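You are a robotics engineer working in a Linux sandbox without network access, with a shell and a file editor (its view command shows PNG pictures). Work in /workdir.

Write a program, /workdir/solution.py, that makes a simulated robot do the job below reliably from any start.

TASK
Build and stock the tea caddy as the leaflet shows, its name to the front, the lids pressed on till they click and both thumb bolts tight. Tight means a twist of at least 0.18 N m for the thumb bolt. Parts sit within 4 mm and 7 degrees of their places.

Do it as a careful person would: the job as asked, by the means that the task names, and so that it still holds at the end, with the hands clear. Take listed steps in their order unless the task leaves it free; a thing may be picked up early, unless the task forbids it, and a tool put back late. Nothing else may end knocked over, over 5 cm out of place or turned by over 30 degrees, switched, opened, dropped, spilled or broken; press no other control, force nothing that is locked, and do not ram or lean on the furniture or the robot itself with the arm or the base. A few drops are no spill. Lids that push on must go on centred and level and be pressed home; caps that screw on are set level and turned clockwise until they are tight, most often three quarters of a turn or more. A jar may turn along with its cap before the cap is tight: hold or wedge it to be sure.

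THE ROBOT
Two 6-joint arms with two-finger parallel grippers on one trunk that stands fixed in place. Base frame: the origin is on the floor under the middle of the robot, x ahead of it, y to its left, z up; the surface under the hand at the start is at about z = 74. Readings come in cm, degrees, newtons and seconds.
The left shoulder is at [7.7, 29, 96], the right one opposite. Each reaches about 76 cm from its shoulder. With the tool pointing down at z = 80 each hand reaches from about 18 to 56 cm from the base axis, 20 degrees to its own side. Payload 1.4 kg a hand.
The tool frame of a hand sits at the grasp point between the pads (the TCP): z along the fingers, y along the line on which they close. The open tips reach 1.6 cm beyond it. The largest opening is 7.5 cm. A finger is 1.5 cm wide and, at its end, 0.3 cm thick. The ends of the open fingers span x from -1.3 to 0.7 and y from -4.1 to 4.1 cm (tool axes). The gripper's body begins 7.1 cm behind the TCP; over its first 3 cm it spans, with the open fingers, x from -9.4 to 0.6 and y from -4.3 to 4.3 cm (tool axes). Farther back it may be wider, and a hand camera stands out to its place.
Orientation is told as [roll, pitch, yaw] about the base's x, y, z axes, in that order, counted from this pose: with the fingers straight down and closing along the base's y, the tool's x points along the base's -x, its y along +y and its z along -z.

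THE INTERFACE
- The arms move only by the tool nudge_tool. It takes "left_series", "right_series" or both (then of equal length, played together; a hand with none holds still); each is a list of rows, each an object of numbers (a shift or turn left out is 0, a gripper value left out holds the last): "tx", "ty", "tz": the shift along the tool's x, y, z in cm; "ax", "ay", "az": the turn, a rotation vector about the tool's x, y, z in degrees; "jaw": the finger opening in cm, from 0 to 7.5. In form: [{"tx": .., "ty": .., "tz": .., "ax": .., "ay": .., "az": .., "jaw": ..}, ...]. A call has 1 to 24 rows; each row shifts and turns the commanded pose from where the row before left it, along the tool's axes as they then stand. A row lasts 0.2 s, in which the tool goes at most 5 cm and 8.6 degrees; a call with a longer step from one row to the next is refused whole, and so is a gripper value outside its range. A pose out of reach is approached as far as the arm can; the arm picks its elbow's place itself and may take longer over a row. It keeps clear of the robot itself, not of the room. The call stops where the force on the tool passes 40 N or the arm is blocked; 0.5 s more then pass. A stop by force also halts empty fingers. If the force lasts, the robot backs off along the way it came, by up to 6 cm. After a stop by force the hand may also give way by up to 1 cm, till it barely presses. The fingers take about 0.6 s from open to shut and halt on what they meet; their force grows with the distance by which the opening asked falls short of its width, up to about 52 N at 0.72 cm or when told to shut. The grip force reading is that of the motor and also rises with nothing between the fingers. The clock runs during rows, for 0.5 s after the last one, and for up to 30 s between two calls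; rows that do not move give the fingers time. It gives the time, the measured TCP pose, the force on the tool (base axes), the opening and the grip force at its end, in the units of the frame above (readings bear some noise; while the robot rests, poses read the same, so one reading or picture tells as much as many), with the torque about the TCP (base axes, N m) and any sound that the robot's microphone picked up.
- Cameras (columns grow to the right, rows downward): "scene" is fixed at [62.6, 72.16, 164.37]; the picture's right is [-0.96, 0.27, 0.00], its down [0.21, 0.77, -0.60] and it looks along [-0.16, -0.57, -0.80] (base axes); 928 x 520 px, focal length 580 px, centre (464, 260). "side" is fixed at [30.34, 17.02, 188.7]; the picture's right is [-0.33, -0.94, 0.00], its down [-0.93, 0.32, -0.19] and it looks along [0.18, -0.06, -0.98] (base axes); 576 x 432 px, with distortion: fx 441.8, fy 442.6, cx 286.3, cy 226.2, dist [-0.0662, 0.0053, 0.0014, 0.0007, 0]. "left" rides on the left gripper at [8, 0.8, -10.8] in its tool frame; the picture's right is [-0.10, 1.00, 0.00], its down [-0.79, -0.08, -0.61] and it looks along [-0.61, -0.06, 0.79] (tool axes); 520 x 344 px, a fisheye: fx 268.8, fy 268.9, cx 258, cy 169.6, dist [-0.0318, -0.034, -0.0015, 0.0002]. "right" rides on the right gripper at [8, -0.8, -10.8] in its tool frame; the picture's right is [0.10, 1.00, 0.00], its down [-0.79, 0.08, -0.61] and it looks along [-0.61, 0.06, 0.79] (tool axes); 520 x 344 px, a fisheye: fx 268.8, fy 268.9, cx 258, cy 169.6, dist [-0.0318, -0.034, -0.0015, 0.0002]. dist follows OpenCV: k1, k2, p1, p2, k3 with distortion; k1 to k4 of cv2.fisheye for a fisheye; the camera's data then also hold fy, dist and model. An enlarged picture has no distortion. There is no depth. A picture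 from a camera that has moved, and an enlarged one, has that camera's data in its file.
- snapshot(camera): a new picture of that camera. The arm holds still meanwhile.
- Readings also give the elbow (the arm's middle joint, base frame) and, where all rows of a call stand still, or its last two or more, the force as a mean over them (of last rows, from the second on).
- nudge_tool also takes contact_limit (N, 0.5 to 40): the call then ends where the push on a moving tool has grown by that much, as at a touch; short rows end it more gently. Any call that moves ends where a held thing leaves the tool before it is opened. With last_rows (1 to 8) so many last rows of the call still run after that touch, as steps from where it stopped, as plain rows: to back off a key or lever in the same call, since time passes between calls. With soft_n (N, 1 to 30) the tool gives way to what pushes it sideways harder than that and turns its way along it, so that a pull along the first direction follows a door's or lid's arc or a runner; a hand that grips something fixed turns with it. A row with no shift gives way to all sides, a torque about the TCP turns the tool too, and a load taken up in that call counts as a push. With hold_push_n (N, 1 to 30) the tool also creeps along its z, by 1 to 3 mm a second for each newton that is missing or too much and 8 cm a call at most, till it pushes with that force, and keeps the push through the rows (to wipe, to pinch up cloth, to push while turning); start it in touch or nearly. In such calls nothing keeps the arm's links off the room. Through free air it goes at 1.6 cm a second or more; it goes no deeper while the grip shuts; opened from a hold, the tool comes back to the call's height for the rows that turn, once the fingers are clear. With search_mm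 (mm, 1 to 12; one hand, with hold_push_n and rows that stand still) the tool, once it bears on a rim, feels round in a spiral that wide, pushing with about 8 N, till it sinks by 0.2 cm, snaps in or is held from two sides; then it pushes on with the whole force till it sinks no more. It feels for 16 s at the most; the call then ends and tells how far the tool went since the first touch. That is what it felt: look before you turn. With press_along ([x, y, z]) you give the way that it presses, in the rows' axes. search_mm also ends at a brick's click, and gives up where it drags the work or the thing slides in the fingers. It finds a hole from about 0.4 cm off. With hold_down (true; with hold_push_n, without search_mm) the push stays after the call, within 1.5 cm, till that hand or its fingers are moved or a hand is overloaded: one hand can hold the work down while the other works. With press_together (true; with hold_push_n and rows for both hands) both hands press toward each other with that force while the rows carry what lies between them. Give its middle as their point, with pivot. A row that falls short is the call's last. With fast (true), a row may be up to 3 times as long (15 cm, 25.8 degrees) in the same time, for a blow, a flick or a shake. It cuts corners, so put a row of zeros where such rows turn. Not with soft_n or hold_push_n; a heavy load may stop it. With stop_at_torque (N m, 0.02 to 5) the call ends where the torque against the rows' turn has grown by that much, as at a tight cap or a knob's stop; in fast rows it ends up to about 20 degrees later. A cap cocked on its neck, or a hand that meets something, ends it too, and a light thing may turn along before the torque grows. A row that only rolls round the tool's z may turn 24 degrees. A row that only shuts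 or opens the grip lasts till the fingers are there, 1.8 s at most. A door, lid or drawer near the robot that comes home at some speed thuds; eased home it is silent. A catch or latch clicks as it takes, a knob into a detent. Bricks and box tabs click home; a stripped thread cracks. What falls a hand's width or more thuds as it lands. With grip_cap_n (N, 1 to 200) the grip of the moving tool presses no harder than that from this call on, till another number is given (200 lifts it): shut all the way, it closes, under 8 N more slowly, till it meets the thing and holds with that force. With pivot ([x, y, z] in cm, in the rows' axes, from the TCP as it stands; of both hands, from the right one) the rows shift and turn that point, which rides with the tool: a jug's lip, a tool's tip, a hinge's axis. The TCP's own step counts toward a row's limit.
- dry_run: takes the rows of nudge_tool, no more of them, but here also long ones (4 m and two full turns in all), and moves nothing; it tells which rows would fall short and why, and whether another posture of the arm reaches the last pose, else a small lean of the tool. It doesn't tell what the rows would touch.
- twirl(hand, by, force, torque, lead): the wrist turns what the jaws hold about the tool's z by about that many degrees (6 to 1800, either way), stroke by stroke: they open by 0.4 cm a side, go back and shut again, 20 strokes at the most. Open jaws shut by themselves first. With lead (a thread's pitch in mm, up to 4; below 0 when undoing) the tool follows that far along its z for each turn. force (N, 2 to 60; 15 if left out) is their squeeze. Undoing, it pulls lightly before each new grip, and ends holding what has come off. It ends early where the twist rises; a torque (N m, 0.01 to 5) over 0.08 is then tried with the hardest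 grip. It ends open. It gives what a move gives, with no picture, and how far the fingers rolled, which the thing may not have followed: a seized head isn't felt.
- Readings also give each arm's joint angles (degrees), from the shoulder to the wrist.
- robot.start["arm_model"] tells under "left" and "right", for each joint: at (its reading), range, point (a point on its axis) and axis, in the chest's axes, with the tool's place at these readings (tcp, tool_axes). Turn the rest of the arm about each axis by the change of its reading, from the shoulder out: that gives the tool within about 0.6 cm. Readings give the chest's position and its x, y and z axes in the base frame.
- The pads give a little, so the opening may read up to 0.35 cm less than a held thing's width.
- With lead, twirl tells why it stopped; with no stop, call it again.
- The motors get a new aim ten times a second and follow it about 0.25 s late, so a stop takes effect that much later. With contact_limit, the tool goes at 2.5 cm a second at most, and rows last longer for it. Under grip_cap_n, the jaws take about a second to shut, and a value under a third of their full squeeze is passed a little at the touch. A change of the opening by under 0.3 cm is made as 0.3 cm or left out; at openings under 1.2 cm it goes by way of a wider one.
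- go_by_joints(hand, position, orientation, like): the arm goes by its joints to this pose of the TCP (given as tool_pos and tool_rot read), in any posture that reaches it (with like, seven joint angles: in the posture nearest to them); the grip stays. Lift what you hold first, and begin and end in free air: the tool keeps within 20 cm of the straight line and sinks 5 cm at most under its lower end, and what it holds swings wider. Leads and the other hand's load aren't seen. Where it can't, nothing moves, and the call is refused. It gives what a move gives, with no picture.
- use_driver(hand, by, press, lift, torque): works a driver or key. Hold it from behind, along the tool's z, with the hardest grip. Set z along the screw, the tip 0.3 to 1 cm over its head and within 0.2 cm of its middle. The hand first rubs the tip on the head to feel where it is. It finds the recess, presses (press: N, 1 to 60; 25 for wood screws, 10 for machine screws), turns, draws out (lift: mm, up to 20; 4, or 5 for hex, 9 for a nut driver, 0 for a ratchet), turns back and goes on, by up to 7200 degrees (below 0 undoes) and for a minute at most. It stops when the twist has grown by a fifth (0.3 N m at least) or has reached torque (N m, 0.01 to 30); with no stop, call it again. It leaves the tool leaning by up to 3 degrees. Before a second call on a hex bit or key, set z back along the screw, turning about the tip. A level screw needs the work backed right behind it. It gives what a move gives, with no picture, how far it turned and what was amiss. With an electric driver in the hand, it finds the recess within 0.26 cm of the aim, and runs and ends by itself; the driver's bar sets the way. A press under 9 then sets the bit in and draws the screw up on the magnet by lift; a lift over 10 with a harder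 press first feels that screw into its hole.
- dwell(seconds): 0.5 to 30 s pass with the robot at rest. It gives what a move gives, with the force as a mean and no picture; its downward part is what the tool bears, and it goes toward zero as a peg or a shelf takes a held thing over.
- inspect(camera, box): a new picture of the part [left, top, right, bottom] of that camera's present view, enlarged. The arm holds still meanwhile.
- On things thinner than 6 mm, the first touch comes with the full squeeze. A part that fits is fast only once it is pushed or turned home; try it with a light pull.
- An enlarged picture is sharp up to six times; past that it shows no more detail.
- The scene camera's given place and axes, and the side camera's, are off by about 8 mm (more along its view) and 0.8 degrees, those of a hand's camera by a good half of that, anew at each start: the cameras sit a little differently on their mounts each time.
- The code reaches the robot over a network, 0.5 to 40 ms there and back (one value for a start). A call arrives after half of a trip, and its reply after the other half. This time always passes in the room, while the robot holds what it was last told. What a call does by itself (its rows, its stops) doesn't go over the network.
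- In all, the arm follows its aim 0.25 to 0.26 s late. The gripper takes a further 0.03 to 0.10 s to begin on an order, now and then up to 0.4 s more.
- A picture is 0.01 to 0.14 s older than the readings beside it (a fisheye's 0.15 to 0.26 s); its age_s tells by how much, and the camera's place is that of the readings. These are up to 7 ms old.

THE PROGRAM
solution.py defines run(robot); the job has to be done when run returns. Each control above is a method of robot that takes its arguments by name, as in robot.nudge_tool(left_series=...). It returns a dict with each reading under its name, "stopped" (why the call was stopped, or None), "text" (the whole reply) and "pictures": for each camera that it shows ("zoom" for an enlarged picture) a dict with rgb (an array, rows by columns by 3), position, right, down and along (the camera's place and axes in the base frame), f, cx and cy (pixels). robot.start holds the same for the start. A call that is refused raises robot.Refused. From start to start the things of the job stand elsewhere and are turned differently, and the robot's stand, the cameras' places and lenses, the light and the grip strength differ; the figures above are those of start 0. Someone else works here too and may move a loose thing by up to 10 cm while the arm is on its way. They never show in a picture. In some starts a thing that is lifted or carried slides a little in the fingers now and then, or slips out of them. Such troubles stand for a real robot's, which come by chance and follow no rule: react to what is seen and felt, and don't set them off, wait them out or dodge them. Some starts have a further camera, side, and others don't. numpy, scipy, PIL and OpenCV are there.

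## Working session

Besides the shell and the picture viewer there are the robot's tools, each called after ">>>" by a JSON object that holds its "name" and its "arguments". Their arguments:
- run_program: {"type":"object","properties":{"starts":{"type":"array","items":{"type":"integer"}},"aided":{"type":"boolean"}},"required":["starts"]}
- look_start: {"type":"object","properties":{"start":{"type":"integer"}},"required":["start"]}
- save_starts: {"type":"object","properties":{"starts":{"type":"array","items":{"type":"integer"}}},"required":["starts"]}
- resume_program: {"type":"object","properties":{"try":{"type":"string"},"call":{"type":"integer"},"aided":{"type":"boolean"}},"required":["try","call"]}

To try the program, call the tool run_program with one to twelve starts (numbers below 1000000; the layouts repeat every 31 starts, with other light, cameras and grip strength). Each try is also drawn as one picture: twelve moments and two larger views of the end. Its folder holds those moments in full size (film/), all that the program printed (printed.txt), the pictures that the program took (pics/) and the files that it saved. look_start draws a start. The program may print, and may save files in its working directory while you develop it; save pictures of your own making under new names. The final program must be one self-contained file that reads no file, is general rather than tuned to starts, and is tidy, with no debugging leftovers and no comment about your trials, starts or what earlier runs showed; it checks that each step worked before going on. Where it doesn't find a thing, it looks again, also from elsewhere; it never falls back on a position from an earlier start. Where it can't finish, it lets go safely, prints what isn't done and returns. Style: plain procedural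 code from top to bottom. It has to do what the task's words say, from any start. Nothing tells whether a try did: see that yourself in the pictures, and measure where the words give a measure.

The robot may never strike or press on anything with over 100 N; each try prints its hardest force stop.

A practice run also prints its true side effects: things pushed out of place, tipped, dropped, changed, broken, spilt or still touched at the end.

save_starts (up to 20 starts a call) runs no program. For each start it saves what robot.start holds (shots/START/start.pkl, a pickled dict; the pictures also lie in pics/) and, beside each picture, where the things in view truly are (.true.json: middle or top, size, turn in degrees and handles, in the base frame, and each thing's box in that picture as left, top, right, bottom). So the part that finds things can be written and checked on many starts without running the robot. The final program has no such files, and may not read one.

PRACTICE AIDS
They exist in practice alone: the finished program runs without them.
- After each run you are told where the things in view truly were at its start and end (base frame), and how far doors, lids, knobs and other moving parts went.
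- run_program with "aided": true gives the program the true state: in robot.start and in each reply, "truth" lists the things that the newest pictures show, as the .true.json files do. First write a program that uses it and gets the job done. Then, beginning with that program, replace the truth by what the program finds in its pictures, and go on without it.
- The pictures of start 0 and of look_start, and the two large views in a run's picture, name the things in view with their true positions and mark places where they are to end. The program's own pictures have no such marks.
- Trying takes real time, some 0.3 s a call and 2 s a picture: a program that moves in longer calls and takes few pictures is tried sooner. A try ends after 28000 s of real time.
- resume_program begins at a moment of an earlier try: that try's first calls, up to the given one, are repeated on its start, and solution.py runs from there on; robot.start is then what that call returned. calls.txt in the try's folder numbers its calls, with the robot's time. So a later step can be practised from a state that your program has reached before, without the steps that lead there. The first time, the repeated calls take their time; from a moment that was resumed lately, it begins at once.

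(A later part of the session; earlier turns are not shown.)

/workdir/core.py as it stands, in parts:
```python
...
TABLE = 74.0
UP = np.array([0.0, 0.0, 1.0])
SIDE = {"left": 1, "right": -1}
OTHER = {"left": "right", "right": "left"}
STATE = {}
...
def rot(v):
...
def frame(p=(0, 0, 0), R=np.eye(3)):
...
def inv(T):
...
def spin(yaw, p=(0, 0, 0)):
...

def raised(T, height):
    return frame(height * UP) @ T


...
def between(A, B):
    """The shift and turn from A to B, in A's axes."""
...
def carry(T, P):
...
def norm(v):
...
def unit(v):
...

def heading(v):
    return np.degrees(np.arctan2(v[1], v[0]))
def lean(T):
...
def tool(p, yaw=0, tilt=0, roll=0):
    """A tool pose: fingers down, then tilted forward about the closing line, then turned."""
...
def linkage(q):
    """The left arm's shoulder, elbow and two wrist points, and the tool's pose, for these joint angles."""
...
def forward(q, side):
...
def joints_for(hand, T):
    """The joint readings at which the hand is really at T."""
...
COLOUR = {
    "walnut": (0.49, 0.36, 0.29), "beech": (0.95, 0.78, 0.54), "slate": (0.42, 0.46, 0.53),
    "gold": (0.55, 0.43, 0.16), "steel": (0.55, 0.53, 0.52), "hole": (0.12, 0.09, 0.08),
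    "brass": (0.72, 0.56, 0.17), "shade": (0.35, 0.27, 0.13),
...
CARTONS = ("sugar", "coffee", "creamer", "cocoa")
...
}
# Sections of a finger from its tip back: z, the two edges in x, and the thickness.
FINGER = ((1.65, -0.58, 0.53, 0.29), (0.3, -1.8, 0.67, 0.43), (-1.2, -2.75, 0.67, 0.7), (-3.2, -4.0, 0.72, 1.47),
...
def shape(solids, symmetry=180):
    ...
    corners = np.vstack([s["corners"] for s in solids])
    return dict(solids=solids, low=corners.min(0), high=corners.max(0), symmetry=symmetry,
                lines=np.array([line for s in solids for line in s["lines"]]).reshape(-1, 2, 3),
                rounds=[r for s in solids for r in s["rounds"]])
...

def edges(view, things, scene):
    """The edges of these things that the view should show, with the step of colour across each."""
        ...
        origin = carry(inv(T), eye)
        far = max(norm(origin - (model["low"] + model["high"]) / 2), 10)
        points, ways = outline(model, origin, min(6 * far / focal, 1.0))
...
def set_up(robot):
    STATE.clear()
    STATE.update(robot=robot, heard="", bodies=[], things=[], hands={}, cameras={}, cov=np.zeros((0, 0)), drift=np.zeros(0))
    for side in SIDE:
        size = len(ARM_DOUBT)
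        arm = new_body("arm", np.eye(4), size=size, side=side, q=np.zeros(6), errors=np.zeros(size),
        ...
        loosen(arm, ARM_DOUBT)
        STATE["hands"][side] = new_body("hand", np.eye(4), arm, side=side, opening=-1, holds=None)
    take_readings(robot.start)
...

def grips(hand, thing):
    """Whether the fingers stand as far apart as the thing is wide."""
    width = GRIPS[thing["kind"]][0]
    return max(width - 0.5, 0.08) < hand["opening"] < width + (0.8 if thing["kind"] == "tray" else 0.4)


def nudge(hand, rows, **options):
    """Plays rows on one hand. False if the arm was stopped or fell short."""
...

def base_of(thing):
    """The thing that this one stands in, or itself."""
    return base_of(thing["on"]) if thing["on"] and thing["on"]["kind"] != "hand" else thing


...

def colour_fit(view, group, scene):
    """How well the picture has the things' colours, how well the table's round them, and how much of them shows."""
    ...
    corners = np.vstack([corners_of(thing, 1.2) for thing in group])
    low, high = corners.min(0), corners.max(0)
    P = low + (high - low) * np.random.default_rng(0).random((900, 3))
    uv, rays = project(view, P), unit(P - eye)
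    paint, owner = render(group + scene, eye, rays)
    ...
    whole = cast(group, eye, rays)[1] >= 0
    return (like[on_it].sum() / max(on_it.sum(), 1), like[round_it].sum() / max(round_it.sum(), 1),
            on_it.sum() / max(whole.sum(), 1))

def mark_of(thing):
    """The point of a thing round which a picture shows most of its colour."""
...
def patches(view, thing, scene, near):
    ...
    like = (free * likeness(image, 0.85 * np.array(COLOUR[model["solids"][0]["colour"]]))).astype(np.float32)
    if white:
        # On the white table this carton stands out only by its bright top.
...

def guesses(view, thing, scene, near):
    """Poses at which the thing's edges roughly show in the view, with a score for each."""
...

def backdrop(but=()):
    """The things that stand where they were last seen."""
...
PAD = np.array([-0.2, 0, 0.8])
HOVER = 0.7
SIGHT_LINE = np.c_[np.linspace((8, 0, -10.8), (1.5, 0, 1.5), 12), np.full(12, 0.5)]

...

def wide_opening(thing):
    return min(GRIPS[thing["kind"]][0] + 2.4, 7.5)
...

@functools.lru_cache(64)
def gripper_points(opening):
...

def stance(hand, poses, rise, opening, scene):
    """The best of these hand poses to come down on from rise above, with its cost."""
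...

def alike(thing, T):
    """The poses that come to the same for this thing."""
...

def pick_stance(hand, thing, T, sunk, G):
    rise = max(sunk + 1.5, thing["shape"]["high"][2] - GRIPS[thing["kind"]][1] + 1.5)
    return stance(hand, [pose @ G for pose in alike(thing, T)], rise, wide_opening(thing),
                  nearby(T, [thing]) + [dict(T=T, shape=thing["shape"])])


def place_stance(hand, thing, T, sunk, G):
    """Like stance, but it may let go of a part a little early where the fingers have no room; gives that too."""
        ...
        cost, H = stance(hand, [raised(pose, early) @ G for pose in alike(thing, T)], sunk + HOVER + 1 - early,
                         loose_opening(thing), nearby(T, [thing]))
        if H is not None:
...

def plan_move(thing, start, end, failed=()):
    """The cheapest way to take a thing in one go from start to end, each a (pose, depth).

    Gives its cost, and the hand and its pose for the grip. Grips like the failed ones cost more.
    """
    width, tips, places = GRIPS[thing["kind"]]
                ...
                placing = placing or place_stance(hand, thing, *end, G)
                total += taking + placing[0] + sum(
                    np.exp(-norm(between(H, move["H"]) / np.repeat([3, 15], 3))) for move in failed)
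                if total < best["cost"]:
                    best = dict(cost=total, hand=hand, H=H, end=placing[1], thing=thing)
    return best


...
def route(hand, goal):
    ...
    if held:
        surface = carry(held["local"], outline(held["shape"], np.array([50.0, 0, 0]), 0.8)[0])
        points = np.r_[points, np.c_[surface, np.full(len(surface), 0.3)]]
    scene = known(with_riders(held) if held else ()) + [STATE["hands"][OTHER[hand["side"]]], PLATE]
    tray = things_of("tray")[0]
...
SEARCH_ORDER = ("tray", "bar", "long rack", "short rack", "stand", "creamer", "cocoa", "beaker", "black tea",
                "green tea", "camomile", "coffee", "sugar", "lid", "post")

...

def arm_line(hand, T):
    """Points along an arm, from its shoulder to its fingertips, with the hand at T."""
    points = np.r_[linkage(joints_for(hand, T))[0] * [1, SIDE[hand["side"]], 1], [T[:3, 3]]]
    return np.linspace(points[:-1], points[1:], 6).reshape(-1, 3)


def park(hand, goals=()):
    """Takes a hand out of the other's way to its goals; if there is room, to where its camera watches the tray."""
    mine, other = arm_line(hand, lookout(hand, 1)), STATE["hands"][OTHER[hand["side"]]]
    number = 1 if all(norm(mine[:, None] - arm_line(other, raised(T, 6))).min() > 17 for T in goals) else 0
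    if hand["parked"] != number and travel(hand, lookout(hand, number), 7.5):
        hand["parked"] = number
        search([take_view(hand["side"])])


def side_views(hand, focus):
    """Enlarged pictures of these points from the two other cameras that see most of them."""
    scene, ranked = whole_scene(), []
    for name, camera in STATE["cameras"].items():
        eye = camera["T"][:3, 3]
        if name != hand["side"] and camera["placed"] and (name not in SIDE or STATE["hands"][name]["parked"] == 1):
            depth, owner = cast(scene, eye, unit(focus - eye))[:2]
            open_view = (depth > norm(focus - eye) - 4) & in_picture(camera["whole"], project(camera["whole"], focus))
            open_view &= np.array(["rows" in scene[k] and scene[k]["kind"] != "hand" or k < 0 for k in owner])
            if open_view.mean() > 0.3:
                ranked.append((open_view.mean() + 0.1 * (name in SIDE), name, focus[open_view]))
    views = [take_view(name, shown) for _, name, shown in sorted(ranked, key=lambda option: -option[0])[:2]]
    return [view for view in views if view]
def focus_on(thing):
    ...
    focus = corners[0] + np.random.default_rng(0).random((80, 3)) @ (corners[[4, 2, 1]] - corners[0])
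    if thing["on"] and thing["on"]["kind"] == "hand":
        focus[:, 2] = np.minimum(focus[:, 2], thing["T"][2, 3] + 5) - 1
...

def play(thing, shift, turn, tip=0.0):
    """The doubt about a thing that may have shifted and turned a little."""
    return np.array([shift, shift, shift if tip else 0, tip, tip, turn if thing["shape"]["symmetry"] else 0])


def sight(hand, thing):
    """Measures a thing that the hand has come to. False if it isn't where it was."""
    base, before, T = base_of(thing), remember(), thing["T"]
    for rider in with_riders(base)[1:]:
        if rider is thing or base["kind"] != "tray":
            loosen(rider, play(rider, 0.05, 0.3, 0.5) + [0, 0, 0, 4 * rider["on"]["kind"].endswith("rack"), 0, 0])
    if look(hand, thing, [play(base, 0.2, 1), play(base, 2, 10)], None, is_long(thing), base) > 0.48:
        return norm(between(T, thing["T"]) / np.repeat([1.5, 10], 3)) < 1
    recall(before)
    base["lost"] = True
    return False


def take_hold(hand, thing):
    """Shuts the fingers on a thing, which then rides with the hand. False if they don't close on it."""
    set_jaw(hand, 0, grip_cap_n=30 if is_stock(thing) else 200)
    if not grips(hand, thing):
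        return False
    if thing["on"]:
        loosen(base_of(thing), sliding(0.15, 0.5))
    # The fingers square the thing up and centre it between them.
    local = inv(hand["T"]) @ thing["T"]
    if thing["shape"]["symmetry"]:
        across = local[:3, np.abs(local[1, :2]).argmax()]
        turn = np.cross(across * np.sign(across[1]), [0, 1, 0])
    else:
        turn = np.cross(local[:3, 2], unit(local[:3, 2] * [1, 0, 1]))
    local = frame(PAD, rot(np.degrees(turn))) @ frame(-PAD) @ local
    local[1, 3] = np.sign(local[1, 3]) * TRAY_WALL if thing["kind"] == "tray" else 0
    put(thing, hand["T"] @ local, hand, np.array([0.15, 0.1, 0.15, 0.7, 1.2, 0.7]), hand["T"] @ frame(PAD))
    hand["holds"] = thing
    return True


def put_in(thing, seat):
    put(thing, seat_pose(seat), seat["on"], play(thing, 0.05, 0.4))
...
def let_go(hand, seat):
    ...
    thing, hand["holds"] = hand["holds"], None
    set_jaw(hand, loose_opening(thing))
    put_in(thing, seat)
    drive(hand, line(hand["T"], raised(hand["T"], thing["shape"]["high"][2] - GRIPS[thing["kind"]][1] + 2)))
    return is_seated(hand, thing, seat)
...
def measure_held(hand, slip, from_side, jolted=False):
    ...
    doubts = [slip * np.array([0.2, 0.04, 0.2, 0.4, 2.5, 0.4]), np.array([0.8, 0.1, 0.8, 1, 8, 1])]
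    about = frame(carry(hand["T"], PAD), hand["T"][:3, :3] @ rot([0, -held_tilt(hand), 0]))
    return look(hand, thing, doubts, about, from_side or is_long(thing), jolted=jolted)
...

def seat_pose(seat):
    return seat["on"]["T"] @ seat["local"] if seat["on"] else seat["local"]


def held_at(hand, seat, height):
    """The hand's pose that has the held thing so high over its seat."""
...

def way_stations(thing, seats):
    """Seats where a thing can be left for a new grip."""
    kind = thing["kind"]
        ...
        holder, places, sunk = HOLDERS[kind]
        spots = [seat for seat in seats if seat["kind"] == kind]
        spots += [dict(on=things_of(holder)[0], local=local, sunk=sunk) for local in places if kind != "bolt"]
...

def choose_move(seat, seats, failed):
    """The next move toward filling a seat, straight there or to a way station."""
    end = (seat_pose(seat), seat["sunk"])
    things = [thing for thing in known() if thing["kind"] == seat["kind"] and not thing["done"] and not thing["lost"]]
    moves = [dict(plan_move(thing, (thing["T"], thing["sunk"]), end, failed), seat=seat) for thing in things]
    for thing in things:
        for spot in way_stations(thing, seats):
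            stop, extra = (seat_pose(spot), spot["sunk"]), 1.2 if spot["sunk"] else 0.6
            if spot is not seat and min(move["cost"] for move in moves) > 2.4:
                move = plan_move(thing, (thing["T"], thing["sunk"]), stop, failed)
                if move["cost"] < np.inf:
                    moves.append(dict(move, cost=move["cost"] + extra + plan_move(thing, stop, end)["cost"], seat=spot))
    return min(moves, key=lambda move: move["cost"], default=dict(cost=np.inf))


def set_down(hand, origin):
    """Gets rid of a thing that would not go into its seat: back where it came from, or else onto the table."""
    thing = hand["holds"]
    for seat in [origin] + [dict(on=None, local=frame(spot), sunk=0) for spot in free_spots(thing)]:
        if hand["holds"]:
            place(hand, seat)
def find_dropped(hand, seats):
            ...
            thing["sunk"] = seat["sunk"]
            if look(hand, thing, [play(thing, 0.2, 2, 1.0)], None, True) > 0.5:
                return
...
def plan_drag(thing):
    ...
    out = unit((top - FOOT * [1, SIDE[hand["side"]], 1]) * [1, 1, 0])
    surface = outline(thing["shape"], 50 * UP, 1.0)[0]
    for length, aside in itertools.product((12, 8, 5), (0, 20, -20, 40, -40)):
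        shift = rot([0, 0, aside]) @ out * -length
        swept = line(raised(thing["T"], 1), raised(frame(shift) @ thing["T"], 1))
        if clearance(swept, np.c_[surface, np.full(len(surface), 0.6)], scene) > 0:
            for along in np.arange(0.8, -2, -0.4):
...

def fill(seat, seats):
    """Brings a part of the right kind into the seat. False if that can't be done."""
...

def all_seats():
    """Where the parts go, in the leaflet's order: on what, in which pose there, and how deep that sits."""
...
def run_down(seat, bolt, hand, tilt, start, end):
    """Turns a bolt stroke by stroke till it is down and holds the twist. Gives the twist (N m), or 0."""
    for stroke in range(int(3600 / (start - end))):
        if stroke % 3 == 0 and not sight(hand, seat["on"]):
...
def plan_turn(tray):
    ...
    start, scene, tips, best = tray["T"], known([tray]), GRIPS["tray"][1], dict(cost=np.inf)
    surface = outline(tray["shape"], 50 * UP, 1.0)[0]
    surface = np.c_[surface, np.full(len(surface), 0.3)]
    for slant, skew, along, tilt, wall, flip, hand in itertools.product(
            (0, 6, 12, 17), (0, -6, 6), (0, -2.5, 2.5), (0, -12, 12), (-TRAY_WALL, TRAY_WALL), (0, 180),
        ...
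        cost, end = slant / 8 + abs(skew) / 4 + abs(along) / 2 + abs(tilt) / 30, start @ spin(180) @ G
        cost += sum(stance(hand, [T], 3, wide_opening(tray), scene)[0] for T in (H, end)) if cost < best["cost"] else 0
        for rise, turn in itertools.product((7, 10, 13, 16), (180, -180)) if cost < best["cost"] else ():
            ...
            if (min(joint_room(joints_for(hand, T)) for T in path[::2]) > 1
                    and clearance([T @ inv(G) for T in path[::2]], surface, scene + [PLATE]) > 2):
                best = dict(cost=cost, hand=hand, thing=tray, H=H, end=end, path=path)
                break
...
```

```bash
cd /workdir; grep -n "PLAN\|look#" runs/028_start0/log.txt | grep "sugar\|coffee" | cut -c1-120 | head -30; python3 row.py 440 runs/028_start0/ov/069_0.jpg runs/028_start0/ov/066_0.jpg runs/028_start0/ov/076_0.jpg runs/028_start0/ov/050_0.jpg runs/028_start0/ov/058_0.jpg runs/028_start0/ov/059_0.jpg
```

```text
160:205/298 PLAN sugar 3.1 right [31. 50. -0.] [ 0.   -0.    4.21] [33.12 26.   74.  ] 5s
162:208/310 look#42 sugar 0.87  ri0.87/25 d [ 0.   -0.12  0.    0.    0.    0.05] at [ 37.18  15.94   0.    -0.     0.  
164:210/313 look#43 sugar 0.39 x2 ri0.39/38 d [ 0.1  -0.08  0.    0.    0.   -0.17] at [ 37.21  15.99   0.    -0.     0.
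169:221/329 PLAN sugar 3.8 right [31. 55. -0.] [ 0.   -0.    4.19] [39.12 26.   74.  ] 6s
172:226/349 look#44 sugar 0.51 x2 ri0.51/35 d [-0.12 -0.01  0.    0.    0.   -0.26] at [ 37.16  15.88   0.    -0.     0.
174:228/351 look#45 sugar 0.60 x2 ri0.60/34 d [ 0.15 -0.01  0.    0.    0.    0.09] at [ 37.1   16.01   0.    -0.     0.
178:233/357 look#46 sugar 0.95  ri0.95/28 d [ 0.11  0.02 -0.03  0.16 -0.05 -0.08] at [ 36.91  15.68   0.74   0.56   0.77
180:236/368 look#47 sugar 0.79  ri0.79/27 d [-0.    0.01 -0.03 -0.19  0.05 -0.09] at [ -15.51  -14.05    1.91   -0.54   
184:240/371 look#48 sugar 0.61 x2 ri0.61/13 d [ 0.01 -0.01  0.01 -0.03  0.17  0.01] at [ -16.    -14.09    0.19   -0.01 
188:245/376 look#49 sugar 0.70  ri0.70/41 d [ 0.03 -0.01  0.   -0.   -0.    0.6 ] at [ -15.93  -13.95    0.      0.     
189:245/376 PLAN sugar 0.5 left [ 3. 10.  0.] [-0.    0.    4.06] direct 0s
192:250/390 look#50 sugar 0.99  le0.99/41 d [-0.08  0.02  0.    0.    0.   -0.8 ] at [-15.82 -14.02   0.     0.     0.  
194:252/392 look#51 sugar 0.95  le0.95/47 d [ 0.01  0.    0.   -0.   -0.    0.17] at [ -15.85  -13.98    0.      0.     
198:257/398 look#52 sugar 0.91  le0.91/44 d [-0.02 -0.26 -0.1  -1.02  0.07  0.18] at [-15.8  -13.49   1.54  -1.57   0.1 
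201:260/403 look#53 sugar 0.79  le0.67/60 sc0.82/84 d [-0.12  0.16  0.19  0.16  0.54 -0.1 ] at [ -8.63  -3.1    6.3    0
206:265/407 look#55 sugar 0.85  le0.74/60 sc0.86/88 d [-0.01  0.   -0.04  0.34  0.06 -0.04] at [ -8.65  -2.95   4.34   0
210:270/414 look#56 sugar 0.99  le0.99/50 d [ 0.05  0.02 -0.03 -0.08  0.27  0.13] at [  -8.75   -2.92    1.17   -0.08   
212:270/414 PLAN coffee 1.5 left [-65.  35.   0.] [-0.   -0.    4.21] direct 1s
214:272/421 look#57 coffee 1.00  le1.00/45 d [-0.04 -0.04  0.    0.    0.    0.  ] at [ 31.32 -18.95   0.    -0.     0. 
216:274/423 look#58 coffee 0.86  le0.86/63 d [-0.02 -0.17  0.    0.    0.    0.14] at [ 31.49 -18.9    0.    -0.     0. 
221:280/430 look#59 coffee 0.76  le0.76/54 d [-0.02 -0.23 -0.06 -1.59  0.22  0.11] at [ 31.52 -18.88   0.93  -1.17   0.2
223:284/437 look#60 coffee 0.72  le0.60/34 ri0.82/40 d [-0.04  0.3   0.13  2.49 -0.04 -0.47] at [-3.09 -3.1   6.16  2.55
226:288/440 look#62 coffee 0.65 x2 le0.62/28 ri0.42/28 d [ 0.   -0.05  0.01 -0.07 -0.05 -0.14] at [-2.8  -2.83  4.52  0.
232:295/446 look#63 coffee 0.69 x2 le0.70/27 ri0.42/24 d [ 0.01 -0.03  0.05  0.05 -0.03 -0.04] at [-2.84 -2.87  4.24 -0.
236:300/453 look#64 coffee 0.81  le0.81/27 d [ 0.01  0.02 -0.01 -0.22  0.06  0.  ] at [-2.92 -2.89  1.19 -0.22  0.06 90.
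```

View /workdir/tmp/a.png

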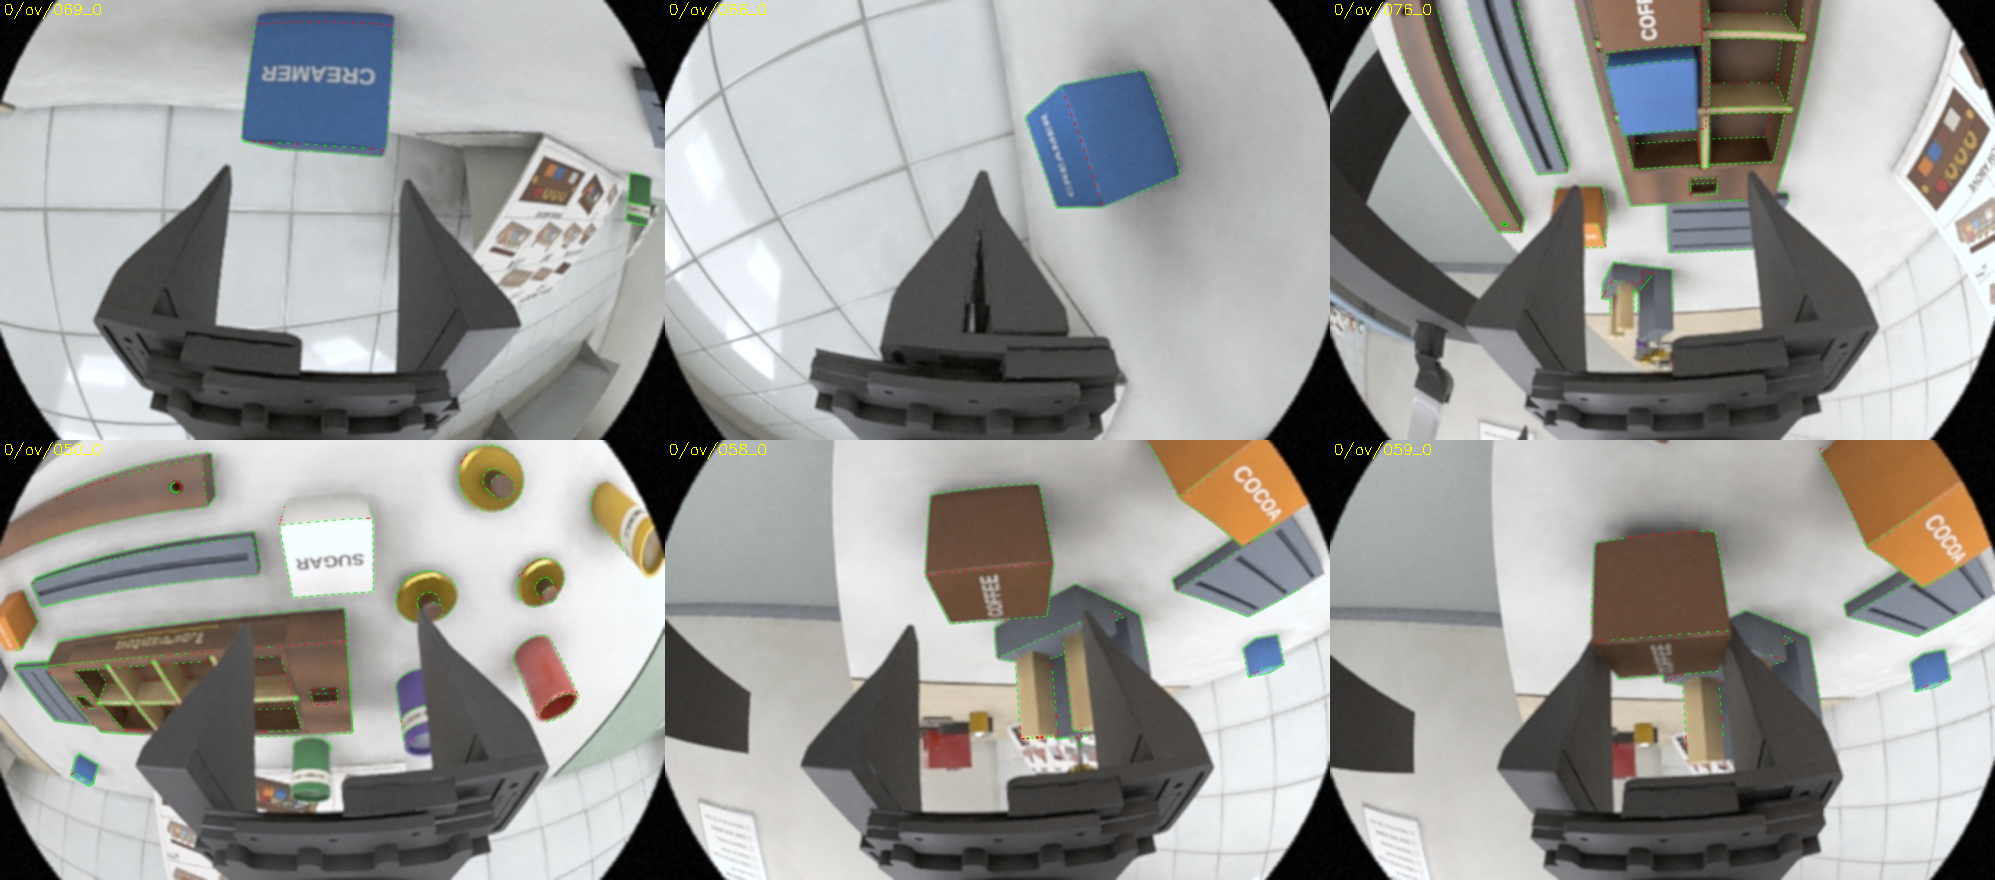

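```bash
cd /workdir; cp -r src tmp/src_before_topple; cat > tmp/p.py <<'EOF'
from ed import *
sub('a_head.py',"""def raised(T, height):
    return frame(height * UP) @ T
""","""def raised(T, height, way=UP):
    return frame(height * way) @ T
""")
sub('b_shapes.py',"""# Sections of a finger""","""# How parts are turned from upright when they have fallen over.
LYING = {**{kind: [(0, 90, 0)] for kind in TINS + ("beaker", "post")}, "bolt": [(0, 85.4, 0)],
         **{kind: [(90, 0, 0)] for kind in ("long divider", "short divider", "bar")}, "lid": [(0, 138, 0), (0, 180, 0)]}
# Sections of a finger""")
sub('b_shapes.py',"""    return dict(solids=solids, low=corners.min(0), high=corners.max(0), symmetry=symmetry,
""","""    low, high = corners.min(0), corners.max(0)
    return dict(solids=solids, low=low, high=high, middle=(low + high) / 2, symmetry=symmetry,
""")
sub('c_vision.py','norm(origin - (model["low"] + model["high"]) / 2)','norm(origin - model["middle"])')
sub('c_vision.py','''def edges(view, things, scene):''','''def surface(model, room=0.0):
    """Points all over a shape's edges, each with this much room round it."""
    points = outline(model, np.array([50.0, 0, 0]), 0.8)[0]
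    return np.c_[points, np.full(len(points), room)]


def edges(view, things, scene):''')
sub('d_belief.py','''    STATE.update(robot=robot, heard="", bodies=[], things=[], hands={}, cameras={}, cov=np.zeros((0, 0)), drift=np.zeros(0))
''','''    STATE.update(robot=robot, heard="", bodies=[], things=[], hands={}, cameras={},
                 cov=np.zeros((0, 0)), drift=np.zeros(0))
''')
sub('d_belief.py','opening=-1, holds=None)','opening=-1, holds=None, width=0)')
span('e_motion.py','def grips(','def nudge(','''def grips(hand, thing):
    """Whether the fingers stand as far apart as the thing is wide where they are to hold it."""
    return max(hand["width"] - 0.5, 0.08) < hand["opening"] < hand["width"] + (0.8 if thing["kind"] == "tray" else 0.4)


''')
sub('j_bolts.py','''    for stroke in range(int(3600''','''    hand["width"] = GRIPS["bolt"][0]
    for stroke in range(int(3600''')

# ---- finding
sub('f_find.py','''def colour_fit(''','''def middle_of(thing):
    return carry(thing["T"], thing["shape"]["middle"])


def has_fallen(thing):
    return thing["on"] is None and lean(thing["T"]) > 25


def lying_poses(thing):
    """The poses, over a level surface, in which a thing lies when it has fallen over."""
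    points = surface(thing["shape"])[:, :3]
    return [frame(-UP * (points @ rot(turn)[2]).min(), rot(turn)) for turn in LYING.get(thing["kind"], ())]


def colour_fit(''')
sub('f_find.py','like[round_it].sum() / max(round_it.sum(), 1),','(like[round_it].sum() + 1) / (round_it.sum() + 1),')
span('f_find.py','def mark_of(','    if white:','''def patch_of(thing, rest):
    """The middle and the size of the patch of colour that a thing makes when it rests in this pose."""
    model = thing["shape"]
    if lean(rest):
        corners = carry(rest, model["solids"][0]["corners"])
        return corners.mean(0), np.ptp(corners, axis=0)
    middle = {"stand": (0, 5.5, 0.75), "sugar": (0, 0, 1)}.get(thing["kind"], (0, 0, 0.4))
    return middle * np.array([1, 1, model["high"][2]]), model["high"] - model["low"]


def patches(view, thing, rest, scene, near):
    """Places on the table where the picture has a patch of the thing's colour and size, with the patch's heading."""
    model, eye = thing["shape"], view["camera"]["T"][:3, 3]
    middle, size = patch_of(thing, rest)
    white = thing["kind"] == "sugar"
    P = GRID + UP * middle[2]
    uv = project(view, P)
    image = sample(view["image"], uv)
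    free = in_picture(view, uv) & (norm(GRID - near[0]) < near[1] + size[0] if near else True)
    paint, owner = render(scene, eye, unit(P[free] - eye))
    free[free] = (owner < 0) | (likeness(image[free], paint) < 0.3) & (lean(rest) > 0)
    like = (free * likeness(image, 0.85 * np.array(COLOUR[model["solids"][0]["colour"]]))).astype(np.float32)
''')
span('f_find.py','def guesses(','def backdrop(','''def guesses(view, thing, rest, scene, near):
    """Poses at which the edges of the thing, resting so, roughly show in the view, with a score for each."""
    found_poses, eye, middle = [], view["camera"]["T"][:3, 3], patch_of(thing, rest)[0]
    symmetry = 360 if lean(rest) else thing["shape"]["symmetry"]
    members = [(inv(thing["T"]) @ rider["T"], rider["shape"]) for rider in with_riders(thing)]
    shifts = np.array([(x, y, 0) for x in np.arange(-3.6, 3.7, 0.6) for y in np.arange(-3.6, 3.7, 0.6)])
    spots = patches(view, thing, rest, scene, near)
    for spot, yaw in list(spots) if lean(rest) else ():
        # What has fallen may lie on the thing that shows behind it.
        ray = unit(spot + middle[2] * UP - eye)
        height = (eye + ray * cast(scene, eye, ray[None])[0])[2] - TABLE
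        spots += [(spot + ray * height / ray[2], yaw)] if 0.5 < height < RIM + 0.5 else []
    for spot, yaw in spots:
        blur = int(np.clip(round(0.3 * view["focal"][0] / norm(spot - eye)), 1, 5))
        tried = []
        for turn in np.arange(0, max(symmetry, 1), 15) if yaw is None else yaw + np.array([-5, 0, 5]):
            T = spin(turn, spot) @ frame(middle * [-1, -1, 0]) @ rest
            group = [dict(T=T @ local, shape=model) for local, model in members]
            found = edges(view, group, group + scene)
            amount = found["weight"].sum()
            if amount > 2:
                found = thinned(found, 70)
                score = agreement(view, found, edge_points(group, found) + shifts[:, None], blur)
                tried.append((score.max(), amount, frame(shifts[score.argmax()]) @ T))
        tried.sort(key=lambda guess: -guess[0] * guess[1] ** 0.5)
        found_poses += [(score, T) for score, _, T in tried[:2 if symmetry == 360 else 1]]
    return found_poses


def try_pose(thing, T, view, scene):
    """Fits the thing to the view from about T. Gives how much the picture then looks like it (0 to 1)."""
    group = with_riders(thing)
    doubt = [1, 1, 0.5, 6, 6, 7] if lean(T) > 25 else sliding(1.0, 6 if thing["shape"]["symmetry"] else 0)
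    put(thing, T, None, doubt, frame(carry(T, thing["shape"]["middle"])))
    seek([view], group, group + scene)
    tally = fit([view], group, group + scene, (4, 3))
    colour, table, shown = colour_fit(view, group, scene)
    return support(tally) * min(colour / 0.45, 1) * min(table / 0.55, 1) * min(shown / 0.7, 1)


def find(thing, views):
    """Looks for a thing: where it was, round there, and lying down; or anywhere if it is new. True if it is found."""
    group = with_riders(thing)
    scene, before, place = whole_scene(group), remember(), thing["T"][:3, 3]
    best, after = 0.72, None
    if thing["known"] and views:
        view = max(views, key=lambda view: edges(view, group, group + scene)["weight"].sum())
        if try_pose(thing, thing["T"], view, scene) > 0.62:
            after = remember()
        recall(before)
    searches = [([np.eye(4)], (place, 13)), (lying_poses(thing), (place, 30))]
    for rests, near in searches if thing["known"] else [([np.eye(4)], None)]:
        ranked = [(*guess, view) for view in views for rest in rests if not after
                  for guess in guesses(view, thing, rest, scene, near)]
        for _, T, view in sorted(ranked, key=lambda guess: -guess[0])[:4]:
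            thing["sunk"] = 0
            score = try_pose(thing, T, view, scene)
            if score > best:
                best, after = score, remember()
            recall(before)
            if best > 0.85:
                break
    if after:
        recall(after)
        for member in group:
            member.update(known=True, lost=False)
    return bool(after)


''')
sub('h_look.py','"sugar", "lid", "post")','"sugar", "lid", "post", "long divider", "short divider", "bolt")')

# ---- planning
sub('g_plan.py','''PAD = ''','''# For parts that have fallen over: their width, the axis along which the fingers close, how far the fingertips go past
# the places to hold, and these places, which leave the top free.
LYING_GRIPS = {"long divider": (2.8, 2, 0.12, [(x, 0, 1.4) for x in (-3.5, 3.5, -8.5, 8.5)]),
               "short divider": (2.8, 2, 0.12, [(x, 0, 1.4) for x in (-3.5, 3.5)]),
               "bar": (2.0, 2, 0.85, [(x, 0, 1) for x in (-3, 3)]), "post": (2.2, 1, 0.7, [(0, 0, 2.5), (0, 0, 4.5)]),
               "bolt": (0.5, 1, 0.6, [(0, 0, 7.5)]), "lid": (5.1, 1, 0.5, [(0, 0, 0.8)]),
               **{kind: (5.1, 1, 0.85, [(0, 0, 2.0)]) for kind in TINS + ("beaker",)}}
PAD = ''')
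span('g_plan.py','def wide_opening(','@functools','''def wide_opening(width):
    return min(width + 2.4, 7.5)


def loose_opening(width):
    return max(width + 0.6, 1.6)


def grip_depth(thing):
    """How far the fingertips go down past a standing thing's top."""
    return thing["shape"]["high"][2] - GRIPS[thing["kind"]][1]


''')
span('g_plan.py','def stance(','def alike(','''def arm_line(hand, T):
    """Points along an arm, from its shoulder to its fingertips, with the hand at T: a row for each link."""
    points = np.r_[linkage(joints_for(hand, T))[0] * [1, SIDE[hand["side"]], 1], [T[:3, 3]]]
    return np.linspace(points[:-1], points[1:], 8, axis=1)


def stance(hand, poses, rise, opening, scene, way=UP):
    """The best of these hand poses to come down on from rise above (or from another way), with its cost."""
    options = [(strain(hand, T), T) for T in poses]
    options = [(max(cost, strain(hand, raised(T, rise, way))), T) for cost, T in options if cost < np.inf]
    points, best = gripper_points(opening), (np.inf, None)
    for cost, T in sorted(options, key=lambda option: option[0]):
        if cost >= best[0]:
            break
        # The arm shuns the plate by its readings, which differ from where it really is.
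        shunned = dict(PLATE, T=T @ inv(forward(joints_for(hand, T), hand["side"])))
        if (clearance([raised(T, 2, way)], SIGHT_LINE, [PLATE]) > 0
                and clearance([raised(T, step, way) for step in (0, 1, 2.5, rise)], points, scene + [shunned]) > 0):
            room = clearance([np.eye(4)], np.c_[arm_line(hand, T)[1:3].reshape(-1, 3), [ARM_RADIUS] * 16], scene)
            cost += max(0, 1.5 - room) if room > 0 else np.inf
            cost += 0.6 * max(0, 1 - clearance([raised(T, 2, way)], points, scene))
            cost += max(0, 0.7 - clearance([T], points[points[:, 2] < -3], [PLATE, shunned]))
            best = min(best, (cost, T), key=lambda option: option[0])
    return best


''')
sub('g_plan.py','HOVER = 0.7\n','HOVER, ARM_RADIUS = 0.7, 3.3\n')
span('g_plan.py','def pick_stance(','def place_stance(','''def pick_stance(hand, thing, T, sunk, G):
    return stance(hand, [pose @ G for pose in alike(thing, T)], max(sunk, grip_depth(thing)) + 1.5,
                  wide_opening(GRIPS[thing["kind"]][0]), nearby(T, [thing]) + [dict(T=T, shape=thing["shape"])])


''')
sub('g_plan.py','loose_opening(thing), nearby','loose_opening(GRIPS[thing["kind"]][0]), nearby')
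sub('g_plan.py','''def plan_move(''','''def like_failed(H, failed):
    """What a hand's pose costs for being like those of moves that have failed."""
    return sum(np.exp(-norm(between(H, move["H"]) / np.repeat([3, 15], 3))) for move in failed)


def new_move(cost, hand, thing, T, H, end):
    """A move: the hand is to grip the thing (then at T) at H, coming from its top, and to let go at end."""
    return dict(cost=cost, hand=hand, thing=thing, H=H, G=inv(T) @ H, end=end, way=UP,
                width=GRIPS[thing["kind"]][0], depth=grip_depth(thing))


def plan_move(''')
sub('g_plan.py','''    Gives its cost, and the hand and its pose for the grip. Grips like the failed ones cost more.
    """''','''    """''')
sub('g_plan.py','''each a (pose, depth).

    """''','''each a (pose, depth)."""''')
sub('g_plan.py','''                total += taking + placing[0] + sum(
                    np.exp(-norm(between(H, move["H"]) / np.repeat([3, 15], 3))) for move in failed)
                if total < best["cost"]:
                    best = dict(cost=total, hand=hand, H=H, end=placing[1], thing=thing)
    return best
''','''                total += taking + placing[0] + like_failed(H, failed)
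                if total < best["cost"]:
                    best = new_move(total, hand, thing, start[0], H, placing[1])
    return best


def plan_hand_over(giver, thing, G, seats, failed=()):
    """How the other hand can take over a thing held at G, from its top, for the first of these seats that it can fill.

    The move also has the seat, and the pose in which the giver offers the thing.
    """
    taker, (width, tips, places) = STATE["hands"][OTHER[giver["side"]]], GRIPS[thing["kind"]]
    offers = [tool(MEETING, yaw, tilt, roll) for yaw, tilt, roll in itertools.product(
        range(-120, 121, 20), range(-60, 76, 22), range(-75, 76, 25))]
    offers = [(strain(giver, H) + lean(H @ inv(G)) / 50, H) for H in offers]
    offers = sorted((offer for offer in offers if offer[0] < np.inf), key=lambda offer: offer[0])[:60:2]
    body, best = gripper_points(7.5)[gripper_points(7.5)[:, 2] < -5], dict(cost=np.inf)
    for seat in seats:
        grips = []
        for tilt, along in itertools.product(range(-20, 55, 10), places):
            grip = grip_pose(tilt, along, tips)
            cost, end, _ = place_stance(taker, thing, seat_pose(seat), seat["sunk"], grip)
            grips += [(cost + abs(tilt - 10) / 35 + abs(along) / 9, grip, end)] if cost < np.inf else []
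        for (offering, offer), (placing, grip, end) in itertools.product(offers, sorted(grips, key=first)[:10]):
            if offering + placing < best["cost"]:
                T = offer @ inv(G)
                scene = arm_bodies(dict(giver, T=offer, on=dict(q=joints_for(giver, offer)),
                                        shape=gripper_shape(LYING_GRIPS[thing["kind"]][0] + 1)))
                cost, H = stance(taker, [pose @ grip for pose in alike(thing, T)], grip_depth(thing) + 4,
                                 wide_opening(width), scene, T[:3, 2])
                if H is not None:
                    cost += offering + placing + 2.5 - clearance([H], body, scene) + 3 * like_failed(H, failed)
                    move = dict(new_move(cost, taker, thing, T, H, end), way=T[:3, 2], offer=offer, seat=seat)
                    best = min(best, move, key=lambda move: move["cost"])
        if best["cost"] < np.inf:
            break
    return best


def plan_fetch(thing, seats, failed):
    """How to pick up a thing that has fallen over, so that the other hand can take it for one of these seats."""
    width, axis, past, places = LYING_GRIPS[thing["kind"]]
    across, scene, options = thing["T"][:3, axis], nearby(thing["T"], [thing]), []
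    along = unit(np.cross(across, UP))
    for hand, place, flip in itertools.product(STATE["hands"].values(), places, (0, 180)):
        T = frame(carry(thing["T"], place), np.c_[along, across, np.cross(along, across)]) @ spin(flip)
        stances = [(stance(hand, [T @ grip_pose(tilt, 0, -past)], 5, wide_opening(width), scene), tilt)
                   for tilt in range(-20, 60, 10)]
        options += sorted([(cost + abs(tilt - 10) / 35 + like_failed(H, failed), hand, H)
                           for (cost, H), tilt in stances if H is not None], key=first)[:1]
    best = dict(cost=np.inf)
    for cost, hand, H in sorted(options, key=first)[:4]:
        onward = plan_hand_over(hand, thing, inv(thing["T"]) @ H, seats)
        if onward["cost"] < np.inf:
            cost += onward["cost"] / 2 + (onward["seat"] is not seats[0])
            move = dict(new_move(cost, hand, thing, thing["T"], H, onward["offer"]), seat=onward["seat"], choices=seats,
                        width=width, depth=corners_of(thing)[:, 2].max() - H[2, 3] + 1.5)
            best = min(best, move, key=lambda move: move["cost"])
    return best
''')
sub('g_plan.py','SIGHT_LINE = ','MEETING = (42, 0, 99)\nSIGHT_LINE = ')
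sub('g_plan.py','''        surface = carry(held["local"], outline(held["shape"], np.array([50.0, 0, 0]), 0.8)[0])
        points = np.r_[points, np.c_[surface, np.full(len(surface), 0.3)]]
''','''        load = surface(held["shape"], 0.3)
        points = np.r_[points, np.c_[carry(held["local"], load[:, :3]), load[:, 3]]]
''')
span('h_look.py','def arm_line(','def park(','')
sub('h_look.py','''    mine, other = arm_line(hand, lookout(hand, 1)), STATE["hands"][OTHER[hand["side"]]]
    number = 1 if all(norm(mine[:, None] - arm_line(other, raised(T, 6))).min() > 17 for T in goals) else 0
''','''    mine, other = arm_line(hand, lookout(hand, 1)).reshape(-1, 1, 1, 3), STATE["hands"][OTHER[hand["side"]]]
    number = 1 if all(norm(mine - arm_line(other, raised(T, 6))).min() > 17 for T in goals) else 0
''')
sub('a_head.py','''def heading(v):''','''def first(option):
    return option[0]


def heading(v):''')

# ---- handling
span('i_handle.py','def play(','def put_in(','''def play(thing, shift, turn, tip=0.0):
    """The doubt about a thing that may have shifted and turned a little."""
    turns = thing["shape"]["symmetry"] or has_fallen(thing)
    return np.array([shift, shift, shift if tip else 0, tip, tip, turn if turns else 0])


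def wobble(thing):
    """The doubt about a thing that stands in something; the racks let the dividers lean."""
    in_rack = thing["on"] is not None and thing["on"]["kind"].endswith("rack")
    return play(thing, 0.05, 0.3, 0.5) + [0, 0, 0, 4 * in_rack, 0, 0]


def sight(hand, thing):
    """Measures a thing that the hand has come to. False if it isn't where it was."""
    base, before, T = base_of(thing), remember(), thing["T"]
    for rider in with_riders(base)[1:]:
        if rider is thing or base["kind"] != "tray":
            loosen(rider, wobble(rider))
    doubts, about = [play(base, 0.2, 1), play(base, 2, 10)], frame(middle_of(base))
    if look(hand, thing, doubts, about, is_long(thing) or has_fallen(thing), base) > 0.48:
        return norm(between(T, thing["T"]) / np.repeat([1.5, 10], 3)) < 1
    recall(before)
    if base is not thing and base["kind"] != "tray" and look(hand, base, doubts[:1], about, True) > 0.55:
        put(thing, thing["T"], None, play(thing, 0.3, 2))
    base_of(thing)["lost"] = True
    return False


def lies_as_believed(hand, thing):
    """Looks which end of a fallen thing is its top. If it is the other one, the filter is put right."""
    view, scene, T = take_view(hand["side"]), whole_scene([thing]), thing["T"]
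    middle, upward = frame(thing["shape"]["middle"]), np.eye(3)[np.abs(T[2]).argmax()]
    poses, before, scores = (T, T @ middle @ frame(R=rot(180 * upward)) @ inv(middle)), remember(), []
    for pose in poses:
        scores.append(try_pose(thing, pose, view, scene) + colour_fit(view, [thing], scene)[0])
        recall(before)
    if scores[1] < scores[0] + 0.02 or thing["kind"] == "post":
        return True
    put(thing, poses[1], None, play(thing, 0.3, 2, 2))
    return False


def take_hold(hand, thing):
    """Shuts the fingers on a thing, which then rides with the hand. False if they don't close on it."""
    set_jaw(hand, 0, grip_cap_n=30 if is_stock(thing) else 200)
    if not grips(hand, thing):
        return False
    if thing["on"]:
        loosen(base_of(thing), sliding(0.15, 0.5))
    # The fingers square the thing up and centre it between them.
    local = inv(hand["T"]) @ thing["T"]
    if thing["shape"]["symmetry"]:
        across = local[:3, np.abs(local[1, :3]).argmax()]
        turn = np.cross(across * np.sign(across[1]), [0, 1, 0])
    else:
        turn = np.cross(local[:3, 2], unit(local[:3, 2] * [1, 0, 1]))
    local = frame(PAD, rot(np.degrees(turn))) @ frame(-PAD) @ local
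    off_centre = carry(local, thing["shape"]["middle"])[1]
    local[1, 3] -= off_centre - np.sign(off_centre) * TRAY_WALL * (thing["kind"] == "tray")
    put(thing, hand["T"] @ local, hand, np.array([0.15, 0.1, 0.15, 0.7, 1.2, 0.7]), hand["T"] @ frame(PAD))
    hand["holds"], thing["lost"] = thing, False
    return True


''')
sub('i_handle.py','set_jaw(hand, loose_opening(thing))','set_jaw(hand, loose_opening(hand["width"]))')
sub('i_handle.py','thing["shape"]["high"][2] - GRIPS[thing["kind"]][1] + 2)','grip_depth(thing) + 2)')
span('i_handle.py','    about = frame(carry(hand["T"], PAD)','def held_at(','''    return look(hand, thing, doubts, hand["T"] @ frame(PAD), from_side or is_long(thing), jolted=jolted)


def reach(move):
    """Comes down on a thing as planned and takes hold of it. False if that fails."""
    hand, thing, G, way, depth = (move[name] for name in ("hand", "thing", "G", "way", "depth"))
    hand["width"], opening = move["width"], wide_opening(move["width"])
    for height in (depth + 6, depth + 1):
        above = within_reach(hand, raised(thing["T"] @ G, height, way))
        moved = travel(hand, above, opening) if height > depth + 1 else drive(hand, line(hand["T"], above))
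        if not (moved and sight(hand, thing)):
            return False
    if has_fallen(thing) and not lies_as_believed(hand, thing):
        return False
    H = thing["T"] @ G
    settle(hand, raised(H, depth + 0.6, way), within=0.15, tries=2)
    drive(hand, line(raised(H, depth + 0.6, way), H, 0.7))
    settle(hand, H, within=0.15, tries=3)
    if norm(between(H, hand["T"])[:3]) < 0.45:
        if has_fallen(thing) and LYING_GRIPS[thing["kind"]][2] < 0.3:
            press(hand, 2, 2)
        if take_hold(hand, thing):
            return True
    set_jaw(hand, opening)
    drive(hand, line(hand["T"], raised(H, depth + 1, way)))
    return False


def pick(move):
    """Picks a thing up as planned, and lifts it clear."""
    hand, thing = move["hand"], move["thing"]
    park(STATE["hands"][OTHER[hand["side"]]], [move["H"], move["end"]])
    if base_of(thing)["lost"] or norm(between(thing["T"] @ move["G"], move["H"])[:3]) > 2 or not reach(move):
        return False
    rise = thing["sunk"] + 1.5 + np.clip(TABLE - corners_of(thing)[:, 2].min(), 0, 4)
    drive(hand, line(hand["T"], within_reach(hand, raised(hand["T"], rise)), 0.7))
    measure_held(hand, 1, False)
    return True


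def hand_over(giver, seats):
    """Passes a thing that was picked up lying to the other hand. Gives the seat that it can go to, or None."""
    thing, failed = giver["holds"], []
    for _ in range(4):
        move = plan_hand_over(giver, thing, inv(thing["local"]), seats, failed)
        if move["cost"] == np.inf:
            break
        park(move["hand"], [move["offer"]])
        arrived = travel(giver, move["offer"])
        measure_held(giver, 2, False, True)
        if arrived and reach(move):
            giver["holds"] = None
            set_jaw(giver, wide_opening(giver["width"]))
            drive(giver, line(giver["T"], giver["T"] @ frame((0, 0, -8))))
            park(giver, [move["end"]])
            measure_held(move["hand"], 2, True, True)
            return move["seat"]
        failed.append(move)
    return None


''')
sub('g_plan.py','''def alike(thing''','''def seat_pose(seat):
    return seat["on"]["T"] @ seat["local"] if seat["on"] else seat["local"]


def alike(thing''')
span('i_handle.py','def choose_move(','def set_down(','''def choose_move(seat, seats, failed):
    """The next move toward filling a seat, straight there or to a way station."""
    end = (seat_pose(seat), seat["sunk"])
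    things = [thing for thing in known() if thing["kind"] == seat["kind"] and not thing["done"] and not thing["lost"]]
    standing = [thing for thing in things if not has_fallen(thing)]
    moves = [dict(plan_move(thing, (thing["T"], thing["sunk"]), end, failed), seat=seat) for thing in standing]
    for thing in standing:
        for spot in way_stations(thing, seat, seats):
            stop, extra = (seat_pose(spot), spot["sunk"]), 1.2 if spot["sunk"] else 0.6
            if min(move["cost"] for move in moves) > 2.4:
                move = plan_move(thing, (thing["T"], thing["sunk"]), stop, failed)
                if move["cost"] < np.inf:
                    moves.append(dict(move, cost=move["cost"] + extra + plan_move(thing, stop, end)["cost"], seat=spot))
    for thing in filter(has_fallen, things):
        if len(failed) > 1 or all(move["cost"] == np.inf for move in moves):
            moves.append(plan_fetch(thing, [seat] + way_stations(thing, seat, seats), failed))
    return min(moves, key=lambda move: move["cost"], default=dict(cost=np.inf))


''')
sub('i_handle.py','''def way_stations(thing, seats):
    """Seats where a thing can be left for a new grip."""''','''def way_stations(thing, goal, seats):
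    """Seats where a thing on its way to the goal can be left for a new grip."""''')
sub('i_handle.py','if seat["kind"] == kind]','if seat["kind"] == kind and seat is not goal]')
sub('i_handle.py','''            if look(hand, thing, [play(thing, 0.2, 2, 1.0)], None, True) > 0.5:''','''            if look(hand, thing, [play(thing, 0.15, 2, 0.5) + wobble(thing)], None, True) > 0.5:''')
span('i_handle.py','def fill(','def all_seats(','''def carry_out(move):
    """Makes a move. Gives the seat that the thing has got into, or None."""
    thing, seat = move["thing"], move["seat"]
    origin = dict(on=thing["on"], local=thing["local"], sunk=thing["sunk"])
    try:
        if pick(move):
            seat = hand_over(move["hand"], move["choices"]) if "choices" in move else seat
            if seat and place(thing["on"], seat):
                return seat
            if is_held(thing):
                set_down(thing["on"], origin)
    except Dropped:
        find_dropped(thing["on"], [origin, move["seat"]])
        if thing["kind"] != "lid" and sits_in(thing, move["seat"]):
            return move["seat"]
    return None


def fill(seat, seats):
    """Brings a part of the right kind into the seat. False if that can't be done."""
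    failed, kind = [], seat["kind"]
    for _ in range(10):
        relocate([kind, "tray"] + [HOLDERS[kind][0]] if kind in HOLDERS else [kind, "tray"])
        move = choose_move(seat, seats, failed)
        if move["cost"] == np.inf:
            if kind in CARTONS and not missing([kind]) and drag(things_of(kind)[0]):
                continue
            return False
        reached = carry_out(move)
        if reached is seat:
            move["thing"]["done"] = True
            return True
        if is_held(move["thing"]):
            return False
        failed += [] if reached else [move]
    return False


''')
sub('f_find.py','''def base_of(thing):
    """The thing that this one stands in, or itself."""
    return base_of(thing["on"]) if thing["on"] and thing["on"]["kind"] != "hand" else thing
''','''def is_held(thing):
    return thing["on"] is not None and thing["on"]["kind"] == "hand"


def base_of(thing):
    """The thing that this one stands in, or itself."""
    return base_of(thing["on"]) if thing["on"] and not is_held(thing) else thing
''')
sub('h_look.py','if thing["on"] and thing["on"]["kind"] == "hand":','if is_held(thing):')
sub('k_tray.py','''    surface = outline(tray["shape"], 50 * UP, 1.0)[0]
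    surface = np.c_[surface, np.full(len(surface), 0.3)]
''','''    opening, points = wide_opening(GRIPS["tray"][0]), surface(tray["shape"], 0.3)
''')
sub('k_tray.py','3, wide_opening(tray), scene)','3, opening, scene)')
sub('k_tray.py','path[::2]], surface, scene','path[::2]], points, scene')
sub('k_tray.py','best = dict(cost=cost, hand=hand, thing=tray, H=H, end=end, path=path)','best = dict(new_move(cost, hand, tray, start, H, end), path=path)')
sub('i_handle.py','''    surface = outline(thing["shape"], 50 * UP, 1.0)[0]
''','')
sub('i_handle.py','np.c_[surface, np.full(len(surface), 0.6)]','surface(thing["shape"], 0.6)')
for f in 'c_vision d_belief f_find g_plan h_look i_handle j_bolts'.split():
    s=open('src/'+f+'.py').read()
    for v in ('option','attempt','offer'): s=s.replace(f'key=lambda {v}: {v}[0]','key=first')
    open('src/'+f+'.py','w').write(s)
EOF
PYTHONPATH=. python3 tmp/p.py; ./build.sh e2.py; grep -n "first\b" core.py | grep -v "key=first" | head -30; python3 -m pyflakes core.py 2>/dev/null | head; awk 'length>120{print FILENAME": "FNR}' src/[a-w]*.py
```

```text
83:def first(option):
395:    """Depth, place in the scene's list (-1 for the table), colour and normal of what each ray meets first."""
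539:    first = len(STATE["drift"])
541:    body = dict(kind=kind, local=local, on=on, rows=slice(first, first + size), **more)
836:    return all(nudge(hand, rows[first:first + 24], **options) for first in range(0, len(rows), 24))
1306:    """How the other hand can take over a thing held at G, from its top, for the first of these seats that it can fill.
1361:    """Free places on the table to put a thing down for the other hand, the handiest first."""
1473:    """Looks for lost things of these kinds, first with the cameras where they are. True if none is left missing."""
1972:        for first, count in itertools.product(range(len(yaws)), range(4, 19, 2)):
1973:            if first + count < len(yaws):
1974:                cost = costs[first:first + count + 1].max() + 25 / count + tilt / 60
2022:            # The joints' friction shows in the readings, so the same steps are first made with open fingers.
2090:    first, last = [within_reach(hand, raised(T, rise)) for T in (H, start @ spin(turn) @ G)]
2092:    return [first] + line(first, circle[0], 1.5) + circle[1:] + line(circle[-1], last, 1.5)
2160:    """Takes a hand away from the work. What it still holds is first let down till it rests on something."""
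src/i_handle.py: 215
```

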